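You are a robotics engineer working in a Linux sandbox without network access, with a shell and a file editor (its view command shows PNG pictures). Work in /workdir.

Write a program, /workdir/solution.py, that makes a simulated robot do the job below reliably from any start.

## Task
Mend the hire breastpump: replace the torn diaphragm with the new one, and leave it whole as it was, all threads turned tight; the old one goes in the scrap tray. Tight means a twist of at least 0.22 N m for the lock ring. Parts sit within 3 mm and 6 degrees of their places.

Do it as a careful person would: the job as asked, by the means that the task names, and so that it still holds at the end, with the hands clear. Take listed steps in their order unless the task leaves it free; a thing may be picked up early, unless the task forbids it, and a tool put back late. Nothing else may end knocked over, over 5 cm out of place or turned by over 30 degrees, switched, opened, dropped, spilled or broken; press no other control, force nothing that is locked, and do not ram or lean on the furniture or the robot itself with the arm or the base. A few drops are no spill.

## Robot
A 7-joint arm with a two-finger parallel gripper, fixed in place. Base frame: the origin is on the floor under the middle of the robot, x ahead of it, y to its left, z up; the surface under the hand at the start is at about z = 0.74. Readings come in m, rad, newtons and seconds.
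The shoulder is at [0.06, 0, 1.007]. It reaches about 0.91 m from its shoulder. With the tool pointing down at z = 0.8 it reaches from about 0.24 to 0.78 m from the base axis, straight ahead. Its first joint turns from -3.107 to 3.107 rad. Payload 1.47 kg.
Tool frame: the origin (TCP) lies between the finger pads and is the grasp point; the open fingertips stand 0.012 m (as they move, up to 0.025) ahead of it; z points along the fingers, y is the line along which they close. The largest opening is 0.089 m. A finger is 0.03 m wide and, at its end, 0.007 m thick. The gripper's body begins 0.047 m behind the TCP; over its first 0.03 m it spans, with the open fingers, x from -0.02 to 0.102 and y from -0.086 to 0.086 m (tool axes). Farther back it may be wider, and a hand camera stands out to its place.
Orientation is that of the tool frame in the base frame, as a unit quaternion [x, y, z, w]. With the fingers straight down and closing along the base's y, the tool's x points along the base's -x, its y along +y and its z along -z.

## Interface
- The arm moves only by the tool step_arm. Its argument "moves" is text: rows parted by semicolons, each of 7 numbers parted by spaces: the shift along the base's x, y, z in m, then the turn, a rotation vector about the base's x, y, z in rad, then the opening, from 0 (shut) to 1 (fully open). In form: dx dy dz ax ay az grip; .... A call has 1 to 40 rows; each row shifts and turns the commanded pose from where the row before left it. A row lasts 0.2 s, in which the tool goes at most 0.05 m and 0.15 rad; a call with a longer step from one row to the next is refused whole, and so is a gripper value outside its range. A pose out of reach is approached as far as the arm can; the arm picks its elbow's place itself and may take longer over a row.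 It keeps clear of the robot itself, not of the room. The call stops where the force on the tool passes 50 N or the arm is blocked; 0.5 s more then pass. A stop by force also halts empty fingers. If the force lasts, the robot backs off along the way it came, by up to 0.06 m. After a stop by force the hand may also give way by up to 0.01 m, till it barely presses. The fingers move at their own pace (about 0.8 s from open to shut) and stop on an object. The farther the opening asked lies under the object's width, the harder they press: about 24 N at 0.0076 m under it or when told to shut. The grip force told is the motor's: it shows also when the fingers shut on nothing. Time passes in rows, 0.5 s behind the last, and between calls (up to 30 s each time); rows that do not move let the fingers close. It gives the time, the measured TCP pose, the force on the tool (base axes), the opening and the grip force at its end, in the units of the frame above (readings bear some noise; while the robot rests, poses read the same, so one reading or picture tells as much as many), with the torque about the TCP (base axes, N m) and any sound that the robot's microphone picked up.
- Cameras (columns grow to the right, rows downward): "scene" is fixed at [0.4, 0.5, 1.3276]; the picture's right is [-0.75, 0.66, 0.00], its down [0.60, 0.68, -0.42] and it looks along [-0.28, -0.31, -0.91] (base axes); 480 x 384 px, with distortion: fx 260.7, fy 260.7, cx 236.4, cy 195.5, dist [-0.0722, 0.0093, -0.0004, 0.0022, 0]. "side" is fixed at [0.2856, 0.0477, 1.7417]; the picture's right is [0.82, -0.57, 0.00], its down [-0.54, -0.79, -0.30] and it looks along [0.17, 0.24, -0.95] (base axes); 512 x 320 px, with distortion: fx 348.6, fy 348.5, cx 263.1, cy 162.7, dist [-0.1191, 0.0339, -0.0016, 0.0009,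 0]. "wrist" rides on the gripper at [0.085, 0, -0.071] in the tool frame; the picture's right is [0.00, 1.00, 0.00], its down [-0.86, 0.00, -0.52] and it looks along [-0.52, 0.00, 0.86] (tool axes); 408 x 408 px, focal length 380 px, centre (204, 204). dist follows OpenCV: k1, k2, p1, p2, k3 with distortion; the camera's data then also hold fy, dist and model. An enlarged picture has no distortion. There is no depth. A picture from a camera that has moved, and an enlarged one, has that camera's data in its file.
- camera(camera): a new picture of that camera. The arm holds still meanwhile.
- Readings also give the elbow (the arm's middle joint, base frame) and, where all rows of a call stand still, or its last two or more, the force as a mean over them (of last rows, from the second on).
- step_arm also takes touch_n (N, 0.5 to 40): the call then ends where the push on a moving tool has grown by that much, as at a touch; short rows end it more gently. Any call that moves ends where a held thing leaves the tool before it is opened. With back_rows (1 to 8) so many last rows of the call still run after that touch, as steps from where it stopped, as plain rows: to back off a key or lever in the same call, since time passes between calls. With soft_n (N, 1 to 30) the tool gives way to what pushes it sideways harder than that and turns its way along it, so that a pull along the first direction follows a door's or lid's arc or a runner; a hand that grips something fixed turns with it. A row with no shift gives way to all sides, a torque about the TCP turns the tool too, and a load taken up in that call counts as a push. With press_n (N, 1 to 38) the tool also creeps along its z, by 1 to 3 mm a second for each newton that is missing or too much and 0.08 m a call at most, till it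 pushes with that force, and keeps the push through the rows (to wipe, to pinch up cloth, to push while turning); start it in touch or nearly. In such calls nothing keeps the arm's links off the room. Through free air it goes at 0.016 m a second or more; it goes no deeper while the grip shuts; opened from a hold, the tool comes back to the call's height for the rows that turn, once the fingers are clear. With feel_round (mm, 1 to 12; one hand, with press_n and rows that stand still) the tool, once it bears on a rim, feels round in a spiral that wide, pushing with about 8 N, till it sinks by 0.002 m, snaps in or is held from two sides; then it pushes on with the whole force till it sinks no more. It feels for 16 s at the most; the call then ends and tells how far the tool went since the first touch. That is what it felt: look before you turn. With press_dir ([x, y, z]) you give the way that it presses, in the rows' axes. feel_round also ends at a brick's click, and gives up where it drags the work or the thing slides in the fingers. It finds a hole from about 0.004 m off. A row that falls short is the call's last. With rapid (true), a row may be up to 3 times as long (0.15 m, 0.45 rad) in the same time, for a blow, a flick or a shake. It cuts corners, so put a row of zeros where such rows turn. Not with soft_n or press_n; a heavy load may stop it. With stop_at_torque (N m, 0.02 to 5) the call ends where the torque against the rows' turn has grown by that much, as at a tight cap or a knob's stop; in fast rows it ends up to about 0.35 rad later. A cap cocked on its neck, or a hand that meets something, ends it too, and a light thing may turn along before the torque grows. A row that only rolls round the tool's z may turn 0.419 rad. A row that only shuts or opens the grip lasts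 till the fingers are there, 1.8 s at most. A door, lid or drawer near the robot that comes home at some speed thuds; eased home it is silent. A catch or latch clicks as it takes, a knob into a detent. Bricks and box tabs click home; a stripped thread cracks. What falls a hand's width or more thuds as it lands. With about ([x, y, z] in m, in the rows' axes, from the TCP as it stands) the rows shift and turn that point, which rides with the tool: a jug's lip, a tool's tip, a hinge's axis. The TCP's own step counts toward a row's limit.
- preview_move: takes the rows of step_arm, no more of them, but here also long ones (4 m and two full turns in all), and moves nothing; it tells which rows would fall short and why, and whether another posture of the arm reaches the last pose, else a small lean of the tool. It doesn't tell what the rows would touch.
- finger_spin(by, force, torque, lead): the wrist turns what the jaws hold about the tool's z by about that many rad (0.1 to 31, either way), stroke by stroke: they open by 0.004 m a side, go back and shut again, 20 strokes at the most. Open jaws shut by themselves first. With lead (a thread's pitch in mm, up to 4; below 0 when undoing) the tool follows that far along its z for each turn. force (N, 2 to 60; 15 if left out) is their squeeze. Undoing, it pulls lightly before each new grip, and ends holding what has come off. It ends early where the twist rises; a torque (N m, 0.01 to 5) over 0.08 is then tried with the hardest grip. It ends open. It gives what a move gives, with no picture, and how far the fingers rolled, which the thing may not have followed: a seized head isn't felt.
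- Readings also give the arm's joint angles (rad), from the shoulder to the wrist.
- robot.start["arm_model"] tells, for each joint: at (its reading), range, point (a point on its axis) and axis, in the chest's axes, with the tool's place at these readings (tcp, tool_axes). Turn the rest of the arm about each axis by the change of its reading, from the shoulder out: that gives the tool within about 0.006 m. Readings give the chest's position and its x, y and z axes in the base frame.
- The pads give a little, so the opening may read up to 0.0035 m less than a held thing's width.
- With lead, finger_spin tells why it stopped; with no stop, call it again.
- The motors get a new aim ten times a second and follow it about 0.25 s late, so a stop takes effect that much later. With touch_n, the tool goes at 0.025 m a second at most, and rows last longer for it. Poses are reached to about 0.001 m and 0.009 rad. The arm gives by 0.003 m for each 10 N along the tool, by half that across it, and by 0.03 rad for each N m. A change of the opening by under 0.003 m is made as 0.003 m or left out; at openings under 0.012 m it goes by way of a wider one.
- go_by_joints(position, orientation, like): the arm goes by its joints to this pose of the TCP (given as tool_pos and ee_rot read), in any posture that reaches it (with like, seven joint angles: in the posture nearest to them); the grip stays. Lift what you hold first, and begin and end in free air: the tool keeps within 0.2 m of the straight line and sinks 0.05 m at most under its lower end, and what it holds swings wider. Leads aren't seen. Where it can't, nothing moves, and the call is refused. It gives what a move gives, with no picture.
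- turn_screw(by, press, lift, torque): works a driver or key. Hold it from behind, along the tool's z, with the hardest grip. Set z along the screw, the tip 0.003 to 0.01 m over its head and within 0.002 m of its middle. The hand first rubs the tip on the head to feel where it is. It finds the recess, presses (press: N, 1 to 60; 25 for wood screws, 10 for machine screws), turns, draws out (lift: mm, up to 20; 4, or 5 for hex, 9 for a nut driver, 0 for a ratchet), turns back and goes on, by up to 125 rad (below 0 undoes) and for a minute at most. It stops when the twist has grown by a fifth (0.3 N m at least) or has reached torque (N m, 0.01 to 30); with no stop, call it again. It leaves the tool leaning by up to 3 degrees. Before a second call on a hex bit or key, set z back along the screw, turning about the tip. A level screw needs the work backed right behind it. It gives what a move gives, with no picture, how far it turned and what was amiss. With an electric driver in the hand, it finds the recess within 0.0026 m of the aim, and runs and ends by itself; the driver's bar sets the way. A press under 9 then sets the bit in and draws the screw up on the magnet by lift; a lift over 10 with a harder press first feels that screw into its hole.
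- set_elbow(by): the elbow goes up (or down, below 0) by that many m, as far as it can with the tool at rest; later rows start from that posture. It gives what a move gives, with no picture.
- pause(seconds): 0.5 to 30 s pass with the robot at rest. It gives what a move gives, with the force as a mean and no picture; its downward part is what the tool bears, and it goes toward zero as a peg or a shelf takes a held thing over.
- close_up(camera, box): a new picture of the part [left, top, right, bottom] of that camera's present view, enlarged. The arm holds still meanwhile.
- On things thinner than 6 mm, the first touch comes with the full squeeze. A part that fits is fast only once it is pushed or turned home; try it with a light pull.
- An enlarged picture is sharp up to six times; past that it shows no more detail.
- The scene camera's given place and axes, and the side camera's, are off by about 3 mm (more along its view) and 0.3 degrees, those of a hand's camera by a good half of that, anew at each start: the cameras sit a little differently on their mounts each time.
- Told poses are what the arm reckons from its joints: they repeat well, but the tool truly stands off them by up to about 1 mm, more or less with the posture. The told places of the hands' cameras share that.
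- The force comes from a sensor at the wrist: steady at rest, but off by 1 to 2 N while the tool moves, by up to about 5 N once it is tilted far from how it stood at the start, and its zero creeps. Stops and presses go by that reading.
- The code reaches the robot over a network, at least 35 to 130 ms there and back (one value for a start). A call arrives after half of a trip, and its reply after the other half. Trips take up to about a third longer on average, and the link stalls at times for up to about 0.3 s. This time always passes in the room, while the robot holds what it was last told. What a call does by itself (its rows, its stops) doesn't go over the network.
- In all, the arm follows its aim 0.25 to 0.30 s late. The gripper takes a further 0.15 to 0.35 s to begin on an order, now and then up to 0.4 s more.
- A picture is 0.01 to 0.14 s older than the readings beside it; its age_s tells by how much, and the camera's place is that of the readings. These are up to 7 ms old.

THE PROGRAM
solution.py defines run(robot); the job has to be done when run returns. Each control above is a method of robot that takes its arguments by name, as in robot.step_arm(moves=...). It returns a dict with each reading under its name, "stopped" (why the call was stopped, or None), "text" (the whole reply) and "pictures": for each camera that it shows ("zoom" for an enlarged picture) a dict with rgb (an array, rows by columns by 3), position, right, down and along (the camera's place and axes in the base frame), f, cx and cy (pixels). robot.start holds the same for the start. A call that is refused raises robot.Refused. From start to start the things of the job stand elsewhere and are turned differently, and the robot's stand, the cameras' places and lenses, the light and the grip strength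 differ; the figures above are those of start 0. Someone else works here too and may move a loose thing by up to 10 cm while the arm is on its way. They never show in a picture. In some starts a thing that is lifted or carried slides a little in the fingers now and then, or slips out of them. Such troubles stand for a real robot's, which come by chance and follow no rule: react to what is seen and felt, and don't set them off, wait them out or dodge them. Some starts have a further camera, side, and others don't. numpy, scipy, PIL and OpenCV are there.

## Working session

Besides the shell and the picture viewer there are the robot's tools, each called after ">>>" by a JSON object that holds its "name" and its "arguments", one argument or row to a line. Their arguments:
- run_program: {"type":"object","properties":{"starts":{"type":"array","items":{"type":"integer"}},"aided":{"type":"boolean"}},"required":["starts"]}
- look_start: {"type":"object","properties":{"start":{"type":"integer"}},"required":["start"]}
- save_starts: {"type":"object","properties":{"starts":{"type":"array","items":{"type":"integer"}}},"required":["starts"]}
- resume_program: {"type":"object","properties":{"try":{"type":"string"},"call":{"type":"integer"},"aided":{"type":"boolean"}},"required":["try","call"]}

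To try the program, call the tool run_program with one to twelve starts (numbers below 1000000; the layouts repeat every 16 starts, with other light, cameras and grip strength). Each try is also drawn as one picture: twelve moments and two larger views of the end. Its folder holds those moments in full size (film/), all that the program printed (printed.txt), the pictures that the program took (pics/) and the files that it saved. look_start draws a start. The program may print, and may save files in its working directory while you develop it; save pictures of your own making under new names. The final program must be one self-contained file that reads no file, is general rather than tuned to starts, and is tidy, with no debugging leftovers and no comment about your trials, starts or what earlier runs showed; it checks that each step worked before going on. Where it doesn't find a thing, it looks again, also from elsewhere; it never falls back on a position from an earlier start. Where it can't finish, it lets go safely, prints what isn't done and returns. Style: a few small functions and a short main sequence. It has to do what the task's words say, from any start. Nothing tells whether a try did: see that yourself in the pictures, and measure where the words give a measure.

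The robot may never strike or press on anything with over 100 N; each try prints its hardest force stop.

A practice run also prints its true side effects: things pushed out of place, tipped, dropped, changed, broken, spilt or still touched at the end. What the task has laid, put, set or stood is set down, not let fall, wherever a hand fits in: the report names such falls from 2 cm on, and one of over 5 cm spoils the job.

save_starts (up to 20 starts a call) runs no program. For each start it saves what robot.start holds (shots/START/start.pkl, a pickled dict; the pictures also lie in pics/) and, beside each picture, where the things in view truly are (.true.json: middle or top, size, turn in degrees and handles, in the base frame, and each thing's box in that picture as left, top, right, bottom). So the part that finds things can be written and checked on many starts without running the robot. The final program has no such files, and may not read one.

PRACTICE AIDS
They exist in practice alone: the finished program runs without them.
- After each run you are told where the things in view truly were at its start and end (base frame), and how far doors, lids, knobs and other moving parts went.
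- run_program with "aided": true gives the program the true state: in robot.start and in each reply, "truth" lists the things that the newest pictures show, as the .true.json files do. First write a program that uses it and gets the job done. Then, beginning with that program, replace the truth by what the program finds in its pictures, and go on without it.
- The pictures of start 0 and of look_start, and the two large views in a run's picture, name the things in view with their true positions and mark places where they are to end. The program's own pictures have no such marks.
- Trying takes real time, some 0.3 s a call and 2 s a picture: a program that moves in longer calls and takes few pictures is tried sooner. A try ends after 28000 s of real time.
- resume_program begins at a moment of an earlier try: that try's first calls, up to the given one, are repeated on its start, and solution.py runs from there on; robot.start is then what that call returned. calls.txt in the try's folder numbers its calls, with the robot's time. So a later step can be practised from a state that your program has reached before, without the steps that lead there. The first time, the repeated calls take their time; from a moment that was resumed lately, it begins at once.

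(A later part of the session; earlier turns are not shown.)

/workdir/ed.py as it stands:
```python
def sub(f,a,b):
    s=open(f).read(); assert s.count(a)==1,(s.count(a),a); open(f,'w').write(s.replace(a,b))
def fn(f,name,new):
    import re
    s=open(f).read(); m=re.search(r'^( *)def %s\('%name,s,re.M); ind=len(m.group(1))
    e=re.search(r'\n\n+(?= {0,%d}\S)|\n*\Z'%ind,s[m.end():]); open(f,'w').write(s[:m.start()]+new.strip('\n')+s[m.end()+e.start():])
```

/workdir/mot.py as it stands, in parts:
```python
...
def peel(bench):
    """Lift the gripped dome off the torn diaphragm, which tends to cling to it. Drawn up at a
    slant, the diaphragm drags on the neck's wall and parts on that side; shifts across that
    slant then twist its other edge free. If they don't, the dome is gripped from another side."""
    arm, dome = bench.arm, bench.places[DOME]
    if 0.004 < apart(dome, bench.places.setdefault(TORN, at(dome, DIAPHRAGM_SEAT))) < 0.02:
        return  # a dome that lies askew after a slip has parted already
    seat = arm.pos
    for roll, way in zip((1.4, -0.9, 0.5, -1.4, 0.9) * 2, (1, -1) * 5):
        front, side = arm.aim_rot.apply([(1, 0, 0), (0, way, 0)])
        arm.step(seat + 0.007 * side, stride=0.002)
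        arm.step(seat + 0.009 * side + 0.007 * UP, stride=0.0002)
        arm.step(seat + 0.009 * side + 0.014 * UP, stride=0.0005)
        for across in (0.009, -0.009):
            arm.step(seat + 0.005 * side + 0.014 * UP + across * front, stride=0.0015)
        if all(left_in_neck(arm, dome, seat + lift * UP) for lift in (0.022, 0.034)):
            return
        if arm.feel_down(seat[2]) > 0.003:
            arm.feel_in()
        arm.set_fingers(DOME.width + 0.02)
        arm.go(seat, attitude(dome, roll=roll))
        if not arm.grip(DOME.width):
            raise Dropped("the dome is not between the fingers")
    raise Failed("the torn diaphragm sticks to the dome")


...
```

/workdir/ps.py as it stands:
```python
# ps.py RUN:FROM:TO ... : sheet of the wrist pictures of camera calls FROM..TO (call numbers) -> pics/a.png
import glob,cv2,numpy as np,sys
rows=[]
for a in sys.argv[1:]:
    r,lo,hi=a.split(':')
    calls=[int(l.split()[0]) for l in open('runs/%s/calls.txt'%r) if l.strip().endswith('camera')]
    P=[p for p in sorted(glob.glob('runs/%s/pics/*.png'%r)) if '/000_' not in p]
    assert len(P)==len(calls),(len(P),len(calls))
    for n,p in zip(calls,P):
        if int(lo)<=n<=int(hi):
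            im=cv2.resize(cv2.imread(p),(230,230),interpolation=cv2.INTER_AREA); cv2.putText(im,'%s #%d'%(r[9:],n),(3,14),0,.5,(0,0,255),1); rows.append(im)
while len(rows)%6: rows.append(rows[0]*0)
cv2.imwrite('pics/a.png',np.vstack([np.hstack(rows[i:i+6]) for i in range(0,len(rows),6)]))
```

```bash
cd /workdir && ./lf '093*' | sed -n '/## grasp/,/## set_down/p' | cut -c1-90 | head -34
```

```text
## grasp new d
2  t272 [.7671,.4097,.783] F[.7,.2,.1] w.0360/0
3  t273 [.7672,.4088,.7831] F[.6,.0,.2] w.0360/0
    > spot new d .99 err[ .9 -.8  .5] tilt0
5  t275 [.8193,.4377,.8097] F[.5,.1,.3] w.0360/0
6 {'touch_n': 4} t278 [.8187,.4373,.7799] F[.6,.1,.3] w.0360/0
7  t279 [.8187,.4374,.7799] F[.6,.4,.2] w.0108/20
  new d [.838,.448,.755] tilt0 yaw130 rel[-10.5   .5  31.5]
8  t283 [.784,.4182,.7815] F[.8,.2,.3] w.0108/20
  new d [.803,.429,.756] tilt0 yaw130 rel[-11.1   .1  31.7]
9  t284 [.784,.4182,.7815] F[.8,.2,.3] w.0356/0
  new d [.803,.428,.754] tilt0 yaw129 rel[-13.1   1.   32.3]
10  t286 [.785,.4181,.8262] F[.6,-.1,.2] w.0356/0
11  t287 [.7848,.4182,.8259] F[.8,.0,.4] w.0356/0
12  t288 [.767,.4077,.7829] F[.4,.2,-.7] w.0356/0
    > spot new d .89 err[ .4 -.7  .5] tilt0
14  t290 [.7353,.3877,.7894] F[.4,.2,.1] w.0356/0
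  leaflet [.874,-.033,.873] tilt0 yaw-80
    > spot new d .99 err[ .7 -.5  .5] tilt0
16  t291 [.7974,.4234,.8282] F[.7,.3,.0] w.0356/0
    > spot new d .87 err[ .2 -1.1  .5] tilt0
18  t292 [.7969,.4233,.8085] F[.7,.2,.2] w.0356/0
19 {'touch_n': 4} t295 [.7967,.4235,.7833] F[.6,.1,.4] w.0356/0
20  t296 [.7966,.4235,.7833] F[.6,.2,.3] w.0125/22
  new d [.804,.427,.755] tilt1 yaw130 rel[-14.7   .6  25.5]
## set_down new d neck
```

```bash
cd /workdir && python3 - <<'E'
from ed import *
sub('mot.py','''zip((1.4, -0.9, 0.5, -1.4, 0.9) * 2, (1, -1) * 5)''','''zip((1.4, -0.9, 0.5, -1.4, 0.9) * 4, (1, -1) * 10)''')
E
./mk final && cp solution.py solution_094.py && awk 'length>100' solution.py; diff solution_085.py solution.py | grep -c '^[<>]'; grep -cE 'Spy|truth|pause' solution.py
```

```text
20
0
```

>>> {"name": "run_program", "arguments": {
  "starts": [430,431,432,433,434,435,436,437,438,439,440,441],
  "aided": false
}}

```text
start 430: the program ran to its end; ended at 410 s after 184 calls; force stops 0; side effects: none; picture: runs/094_start430/film.png
truly, at the start (base frame, m): hire breastpump middle [0.543, 0.245, 0.782], turned -2.0 degrees; new diaphragm middle [0.414, 0.471, 0.754], turned 132.0 degrees; pump dome middle [0.543, 0.257, 0.843], turned -2.0 degrees; lock ring middle [0.543, 0.257, 0.824], turned -2.0 degrees; torn diaphragm middle [0.543, 0.257, 0.827], turned -2.0 degrees; scrap top [0.82, 0.17, 0.744], turned -45.0 degrees
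truly, at the end (base frame, m): hire breastpump middle [0.543, 0.244, 0.782], turned -3.0 degrees; new diaphragm middle [0.544, 0.256, 0.827], turned -178.0 degrees; pump dome middle [0.544, 0.257, 0.843], turned -14.0 degrees; lock ring middle [0.543, 0.256, 0.824], turned 158.0 degrees; torn diaphragm middle [0.821, 0.17, 0.758], turned -27.0 degrees; scrap top [0.821, 0.169, 0.744], turned -45.0 degrees; leaflet middle [0.774, 0.511, 0.873], turned -44.0 degrees; scrap tray middle [0.821, 0.169, 0.754], turned -45.0 degrees
The pump is mended.

start 431: the program ran to its end; ended at 431 s after 200 calls; force stops 0; side effects: none; picture: runs/094_start431/film.png
truly, at the start (base frame, m): hire breastpump middle [0.44, 0.285, 0.782], turned -54.0 degrees; new diaphragm middle [0.304, 0.493, 0.754], turned 69.0 degrees; pump dome middle [0.45, 0.292, 0.843], turned -54.0 degrees; lock ring middle [0.45, 0.292, 0.824], turned -54.0 degrees; torn diaphragm middle [0.45, 0.292, 0.827], turned -54.0 degrees; scrap top [0.785, 0.205, 0.744], turned -45.0 degrees
truly, at the end (base frame, m): hire breastpump middle [0.441, 0.285, 0.782], turned -54.0 degrees; new diaphragm middle [0.451, 0.291, 0.827], turned 67.0 degrees; pump dome middle [0.45, 0.291, 0.843], turned -73.0 degrees; lock ring middle [0.451, 0.292, 0.824], turned 110.0 degrees; torn diaphragm middle [0.786, 0.204, 0.758], turned -87.0 degrees; scrap top [0.785, 0.205, 0.744], turned -45.0 degrees; leaflet middle [0.729, 0.542, 0.873], turned -54.0 degrees; scrap tray middle [0.785, 0.205, 0.754], turned -45.0 degrees
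The pump is mended.

start 432: the program ran to its end; ended at 412 s after 182 calls; force stops 0; side effects: none; picture: runs/094_start432/film.png
truly, at the start (base frame, m): hire breastpump middle [0.267, 0.35, 0.782], turned -74.0 degrees; new diaphragm middle [0.32, 0.581, 0.754], turned -122.0 degrees; pump dome middle [0.279, 0.353, 0.843], turned -74.0 degrees; lock ring middle [0.279, 0.353, 0.824], turned -74.0 degrees; torn diaphragm middle [0.279, 0.353, 0.827], turned -74.0 degrees; scrap top [0.46, 0.206, 0.744], turned 72.0 degrees
truly, at the end (base frame, m): hire breastpump middle [0.267, 0.349, 0.782], turned -74.0 degrees; new diaphragm middle [0.278, 0.352, 0.827], turned -80.0 degrees; pump dome middle [0.279, 0.353, 0.843], turned -74.0 degrees; lock ring middle [0.279, 0.353, 0.824], turned -83.0 degrees; torn diaphragm middle [0.46, 0.208, 0.758], turned -114.0 degrees; scrap top [0.46, 0.207, 0.744], turned 72.0 degrees; scrap tray middle [0.46, 0.207, 0.754], turned 72.0 degrees; leaflet middle [0.635, 0.463, 0.873], turned -25.0 degrees
The pump is mended.

start 433: the program ran to its end; ended at 498 s after 221 calls; force stops 0; side effects: none; picture: runs/094_start433/film.png
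truly, at the start (base frame, m): hire breastpump middle [0.337, 0.351, 0.782], turned -80.0 degrees; new diaphragm middle [0.138, 0.738, 0.754], turned -32.0 degrees; pump dome middle [0.348, 0.353, 0.843], turned -80.0 degrees; lock ring middle [0.348, 0.353, 0.824], turned -80.0 degrees; torn diaphragm middle [0.348, 0.353, 0.827], turned -80.0 degrees; scrap top [0.608, 0.24, 0.744], turned -45.0 degrees; scrap tray middle [0.608, 0.24, 0.754], turned -45.0 degrees
truly, at the end (base frame, m): hire breastpump middle [0.336, 0.351, 0.782], turned -80.0 degrees; new diaphragm middle [0.348, 0.353, 0.827], turned -61.0 degrees; pump dome middle [0.349, 0.353, 0.843], turned 70.0 degrees; lock ring middle [0.348, 0.353, 0.824], turned -87.0 degrees; torn diaphragm middle [0.608, 0.24, 0.758], turned -113.0 degrees; scrap top [0.608, 0.24, 0.744], turned -45.0 degrees; leaflet middle [0.639, 0.507, 0.873], turned -44.0 degrees; scrap tray middle [0.608, 0.24, 0.754], turned -45.0 degrees
The pump is mended.

start 434: the program ran to its end; ended at 409 s after 181 calls; force stops 0; side effects: none; picture: runs/094_start434/film.png
truly, at the start (base frame, m): hire breastpump middle [0.438, 0.241, 0.782], turned -17.0 degrees; new diaphragm middle [0.186, 0.479, 0.754], turned -67.0 degrees; pump dome middle [0.442, 0.252, 0.843], turned -17.0 degrees; lock ring middle [0.442, 0.253, 0.824], turned -17.0 degrees; torn diaphragm middle [0.442, 0.252, 0.827], turned -17.0 degrees; scrap top [0.714, 0.205, 0.744], turned -45.0 degrees
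truly, at the end (base frame, m): hire breastpump middle [0.439, 0.241, 0.782], turned -17.0 degrees; new diaphragm middle [0.443, 0.252, 0.827], turned -41.0 degrees; pump dome middle [0.442, 0.252, 0.843], turned -10.0 degrees; lock ring middle [0.442, 0.253, 0.824], turned -77.0 degrees; torn diaphragm middle [0.715, 0.203, 0.758], turned -42.0 degrees; scrap top [0.715, 0.205, 0.744], turned -45.0 degrees; scrap tray middle [0.715, 0.205, 0.754], turned -45.0 degrees; leaflet middle [0.677, 0.529, 0.873], turned -47.0 degrees
The pump is mended.

start 435: the program ran to its end; ended at 398 s after 181 calls; force stops 0; side effects: none; picture: runs/094_start435/film.png
truly, at the start (base frame, m): hire breastpump middle [0.345, 0.097, 0.782], turned -80.0 degrees; new diaphragm middle [0.532, 0.05, 0.754], turned -98.0 degrees; pump dome middle [0.357, 0.099, 0.843], turned -80.0 degrees; lock ring middle [0.357, 0.099, 0.824], turned -80.0 degrees; torn diaphragm middle [0.357, 0.099, 0.827], turned -80.0 degrees; scrap top [0.55, -0.31, 0.744], turned -90.0 degrees
truly, at the end (base frame, m): hire breastpump middle [0.345, 0.096, 0.782], turned -80.0 degrees; new diaphragm middle [0.357, 0.098, 0.827], turned -17.0 degrees; pump dome middle [0.357, 0.098, 0.843], turned -82.0 degrees; lock ring middle [0.357, 0.098, 0.824], turned 88.0 degrees; torn diaphragm middle [0.55, -0.311, 0.758], turned -125.0 degrees; scrap top [0.55, -0.31, 0.744], turned -90.0 degrees; leaflet middle [0.687, -0.005, 0.873], turned -89.0 degrees
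The pump is mended.

start 436: the program ran to its end; ended at 410 s after 183 calls; force stops 0; side effects: none; picture: runs/094_start436/film.png
truly, at the start (base frame, m): hire breastpump middle [0.451, 0.474, 0.782], turned -43.0 degrees; new diaphragm middle [0.334, 0.605, 0.754], turned 147.0 degrees; pump dome middle [0.459, 0.482, 0.843], turned -43.0 degrees; lock ring middle [0.459, 0.482, 0.824], turned -43.0 degrees; torn diaphragm middle [0.459, 0.482, 0.827], turned -43.0 degrees; scrap top [0.75, 0.311, 0.744], turned -45.0 degrees; scrap tray middle [0.75, 0.311, 0.754], turned -45.0 degrees
truly, at the end (base frame, m): hire breastpump middle [0.451, 0.474, 0.782], turned -43.0 degrees; new diaphragm middle [0.459, 0.483, 0.827], turned 86.0 degrees; pump dome middle [0.459, 0.483, 0.843], turned -44.0 degrees; lock ring middle [0.459, 0.483, 0.824], turned -53.0 degrees; torn diaphragm middle [0.75, 0.312, 0.758], turned -77.0 degrees; scrap top [0.75, 0.311, 0.744], turned -45.0 degrees; leaflet middle [0.755, 0.605, 0.873], turned -33.0 degrees; scrap tray middle [0.75, 0.311, 0.754], turned -45.0 degrees
The pump is mended.

start 437: the program ran to its end; ended at 456 s after 199 calls; force stops 0; side effects: none; picture: runs/094_start437/film.png
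truly, at the start (base frame, m): hire breastpump middle [0.505, 0.099, 0.782], turned -134.0 degrees; new diaphragm middle [0.819, 0.355, 0.754], turned 142.0 degrees; pump dome middle [0.514, 0.09, 0.843], turned -134.0 degrees; lock ring middle [0.514, 0.09, 0.824], turned -134.0 degrees; torn diaphragm middle [0.514, 0.09, 0.827], turned -134.0 degrees; scrap top [0.65, -0.26, 0.744], turned -90.0 degrees
truly, at the end (base frame, m): hire breastpump middle [0.506, 0.099, 0.782], turned -134.0 degrees; new diaphragm middle [0.516, 0.09, 0.827], turned -150.0 degrees; pump dome middle [0.514, 0.09, 0.843], turned -135.0 degrees; lock ring middle [0.515, 0.09, 0.824], turned -143.0 degrees; torn diaphragm middle [0.65, -0.26, 0.758], turned -175.0 degrees; scrap top [0.65, -0.26, 0.744], turned -90.0 degrees; leaflet middle [0.874, -0.033, 0.873], turned -80.0 degrees
The pump is mended.

start 438: the program ran to its end; ended at 408 s after 180 calls; force stops 0; side effects: none; picture: runs/094_start438/film.png
truly, at the start (base frame, m): hire breastpump middle [0.412, 0.397, 0.782], turned -19.0 degrees; new diaphragm middle [0.287, 0.692, 0.754], turned -91.0 degrees; pump dome middle [0.416, 0.409, 0.843], turned -19.0 degrees; lock ring middle [0.416, 0.409, 0.824], turned -19.0 degrees; torn diaphragm middle [0.416, 0.409, 0.827], turned -19.0 degrees; scrap top [0.679, 0.311, 0.744], turned -45.0 degrees
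truly, at the end (base frame, m): hire breastpump middle [0.411, 0.398, 0.782], turned -19.0 degrees; new diaphragm middle [0.415, 0.41, 0.827], turned -113.0 degrees; pump dome middle [0.416, 0.409, 0.843], turned -21.0 degrees; lock ring middle [0.415, 0.409, 0.824], turned -32.0 degrees; torn diaphragm middle [0.677, 0.311, 0.758], turned -46.0 degrees; scrap top [0.679, 0.311, 0.744], turned -45.0 degrees; leaflet middle [0.657, 0.633, 0.873], turned -55.0 degrees; scrap tray middle [0.679, 0.311, 0.754], turned -45.0 degrees
The pump is mended.

start 439: the program ran to its end; ended at 410 s after 182 calls; force stops 0; side effects: none; picture: runs/094_start439/film.png
truly, at the start (base frame, m): hire breastpump middle [0.44, 0.005, 0.782], turned -33.0 degrees; new diaphragm middle [0.729, 0.263, 0.754], turned -160.0 degrees; pump dome middle [0.446, 0.015, 0.843], turned -33.0 degrees; lock ring middle [0.446, 0.015, 0.824], turned -33.0 degrees; torn diaphragm middle [0.446, 0.015, 0.827], turned -33.0 degrees; scrap top [0.55, -0.36, 0.744], turned -90.0 degrees; scrap tray middle [0.55, -0.36, 0.754], turned -90.0 degrees; leaflet middle [0.769, -0.142, 0.873], turned -102.0 degrees
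truly, at the end (base frame, m): hire breastpump middle [0.44, 0.002, 0.782], turned -34.0 degrees; new diaphragm middle [0.447, 0.012, 0.827], turned -179.0 degrees; pump dome middle [0.447, 0.012, 0.843], turned -33.0 degrees; lock ring middle [0.446, 0.012, 0.824], turned -41.0 degrees; torn diaphragm middle [0.552, -0.361, 0.758], turned -80.0 degrees; scrap top [0.55, -0.36, 0.744], turned -90.0 degrees; leaflet middle [0.769, -0.142, 0.873], turned -102.0 degrees
The pump is mended.

start 440: the program ran to its end; ended at 415 s after 181 calls; force stops 0; side effects: none; picture: runs/094_start440/film.png
truly, at the start (base frame, m): hire breastpump middle [0.476, 0.207, 0.782], turned -54.0 degrees; new diaphragm middle [0.278, 0.381, 0.754], turned 11.0 degrees; pump dome middle [0.486, 0.214, 0.843], turned -54.0 degrees; lock ring middle [0.486, 0.214, 0.824], turned -54.0 degrees; torn diaphragm middle [0.486, 0.214, 0.827], turned -54.0 degrees; scrap top [0.714, 0.134, 0.744], turned -45.0 degrees
truly, at the end (base frame, m): hire breastpump middle [0.476, 0.206, 0.782], turned -54.0 degrees; new diaphragm middle [0.486, 0.212, 0.827], turned -48.0 degrees; pump dome middle [0.487, 0.213, 0.843], turned -53.0 degrees; lock ring middle [0.486, 0.213, 0.824], turned -59.0 degrees; torn diaphragm middle [0.715, 0.135, 0.758], turned -75.0 degrees; scrap top [0.715, 0.135, 0.744], turned -45.0 degrees; leaflet middle [0.744, 0.394, 0.873], turned -40.0 degrees; scrap tray middle [0.715, 0.135, 0.754], turned -45.0 degrees
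The pump is mended.

start 441: the program ran to its end; ended at 448 s after 191 calls; force stops 0; side effects: none; picture: runs/094_start441/film.png
truly, at the start (base frame, m): hire breastpump middle [0.364, 0.21, 0.782], turned -35.0 degrees; new diaphragm middle [0.304, 0.441, 0.754], turned 43.0 degrees; pump dome middle [0.371, 0.22, 0.843], turned -35.0 degrees; lock ring middle [0.371, 0.22, 0.824], turned -35.0 degrees; torn diaphragm middle [0.371, 0.22, 0.827], turned -35.0 degrees; scrap top [0.679, 0.17, 0.744], turned -45.0 degrees; leaflet middle [0.588, 0.514, 0.873], turned -60.0 degrees
truly, at the end (base frame, m): hire breastpump middle [0.362, 0.209, 0.782], turned -34.0 degrees; new diaphragm middle [0.368, 0.22, 0.827], turned -4.0 degrees; pump dome middle [0.37, 0.219, 0.843], turned 47.0 degrees; lock ring middle [0.369, 0.219, 0.824], turned -66.0 degrees; torn diaphragm middle [0.678, 0.169, 0.758], turned -45.0 degrees; scrap top [0.679, 0.17, 0.744], turned -45.0 degrees; leaflet middle [0.588, 0.514, 0.873], turned -60.0 degrees; scrap tray middle [0.679, 0.17, 0.754], turned -45.0 degrees
The pump is mended.
```

```bash
cd /workdir && ./cs '094*'
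```

```text
430 cJcJc3c1c1c1cc1Jc3cc2Jc3c3c1c3 F 3cc5c3c1c9c1c3c5c4c1c6c7c1c4c1c6c7c3c1c5c5c3c1c5cc7c2c1c3 F 3c1c1c1
431 cJc3c1c1c1cc1Jc3cc2JJc3c3c1c3 F 3cc5c3c1c10c1c3c5c4c1c6c7c1c4c1c6c7c3c1c5c5c3c1c5cc23c2c1c3 F 3c1c1c1
432 c1Jc3c1c1c1cc1Jc3ccc2Jc3c3c1c3 F 3cc5c3c1c9c1c3c5c3c1c6c5c1c4c1c6c7c3c1c5c5c3c1c5cc8c2c1c3 F 3c1c1c1
433 c1Jc3c1c1c2cc1Jc3cc2JJc3c3c1c3 F 3cc5c3c1c9c1c3c5Jc3c1c2Jc3c2c1c5c5c3c1c6c5c1c4c1c6c7c3c1c3c1c5c5c3c1c5cc8c2c1c3 F 3c1c1c1
434 c1Jc3c1c1c1cc1Jc3cc2JJc3c3c1c3 F 3cc5c3c1c10c1c3c5c3c1c6c5c1c4c1c6c5c3c1c5c5c3c1c5cc8c2c1c3 F 3c1c1c1
435 cJc3c1c1c1cc1Jc3cc2Jc3c3c1c3 F 4cc5c3c1c9c1c3c5c3c1c6c5c1c4c1c6c7c3c1c5c5c3c1c5cc8c2c1c3 F 3c1c1c1
436 c1Jc3c1c1c1cc1Jc3ccc2Jc3c3c1c3 F 3cc5c3c1c9c1c3c5c4c1c6c7c1c4c1c6c5c3c1c5c5c3c1c5cc8c2c1c3 F 3c1c1c1
437 cJc3c1c1c1cc1Jc3cc2Jc3cc2Jc3c3c1c3 F 3cc5c3c1c10c1c3c5c3c1c6c5c1c4c1c6c5c2J2c1c5c5c3c1c5cc16c2c1c3 F 3c1c2c1
438 cJc3c1c1c1cc1Jc3cc2Jc3c3c1c3 F 3cc5c3c1c10c1c3c5c4c1c6c5c1c4c1c6c5c3c1c5c5c3c1c5cc8c2c1c3 F 3c1c1c1
439 c1Jc3c1c1c1cc1Jc3ccc2JJc3c3c1c3 F 3cc5c3c1c10c1c3c5c3c1c6c5c1c4c1c6c5c3c1c5c5c3c1c5cc8c2c1c3 F 3c1c1c1
440 cJJc3c1c1c1cc1Jc3cc2Jc3c3c1c3 F 3cc5c3c1c9c1c3c5c3c1c6c5c1c4c1c6c7c3c1c5c5c3c1c5cc8c2c1c3 F 3c1c1c1
441 cJc3c1c1c1cc1Jc3cc2Jc3c3c1c3 F 3cc5c3c1c10c11c1c3c5c3c1c6c5c1c4c1c6c5c3c1c5c5c3c1c5cc7c2c1c3 F 3c1c2c1
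```

```bash
cd /workdir && cmp solution.py solution_094.py && echo same; python3 ps.py 094_start433:70:108 094_start433:156:168 094_start437:17:26 094_start441:66:84
```

```text
same
```

View /workdir/pics/a.png

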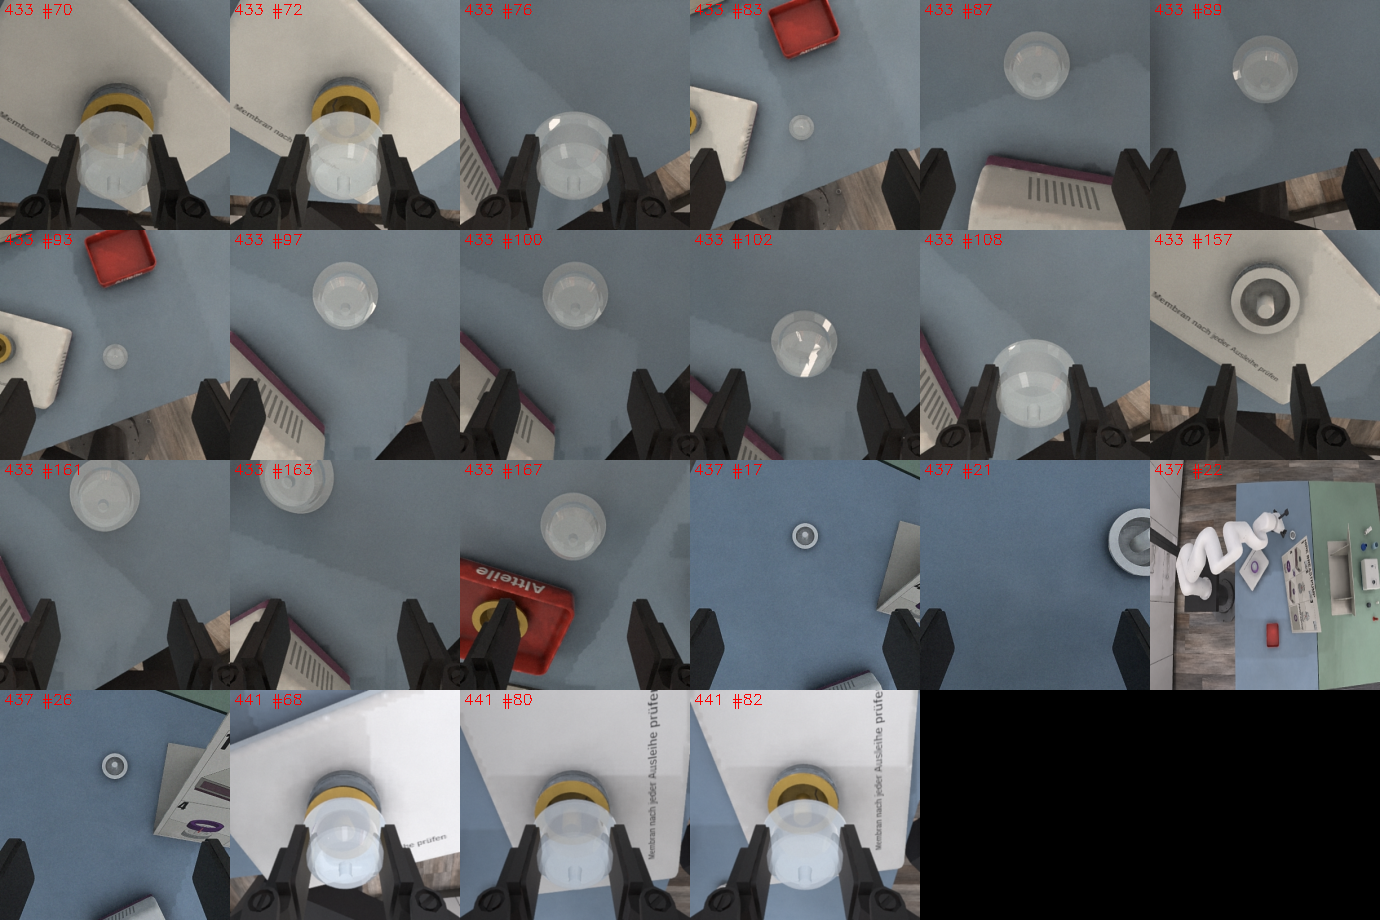

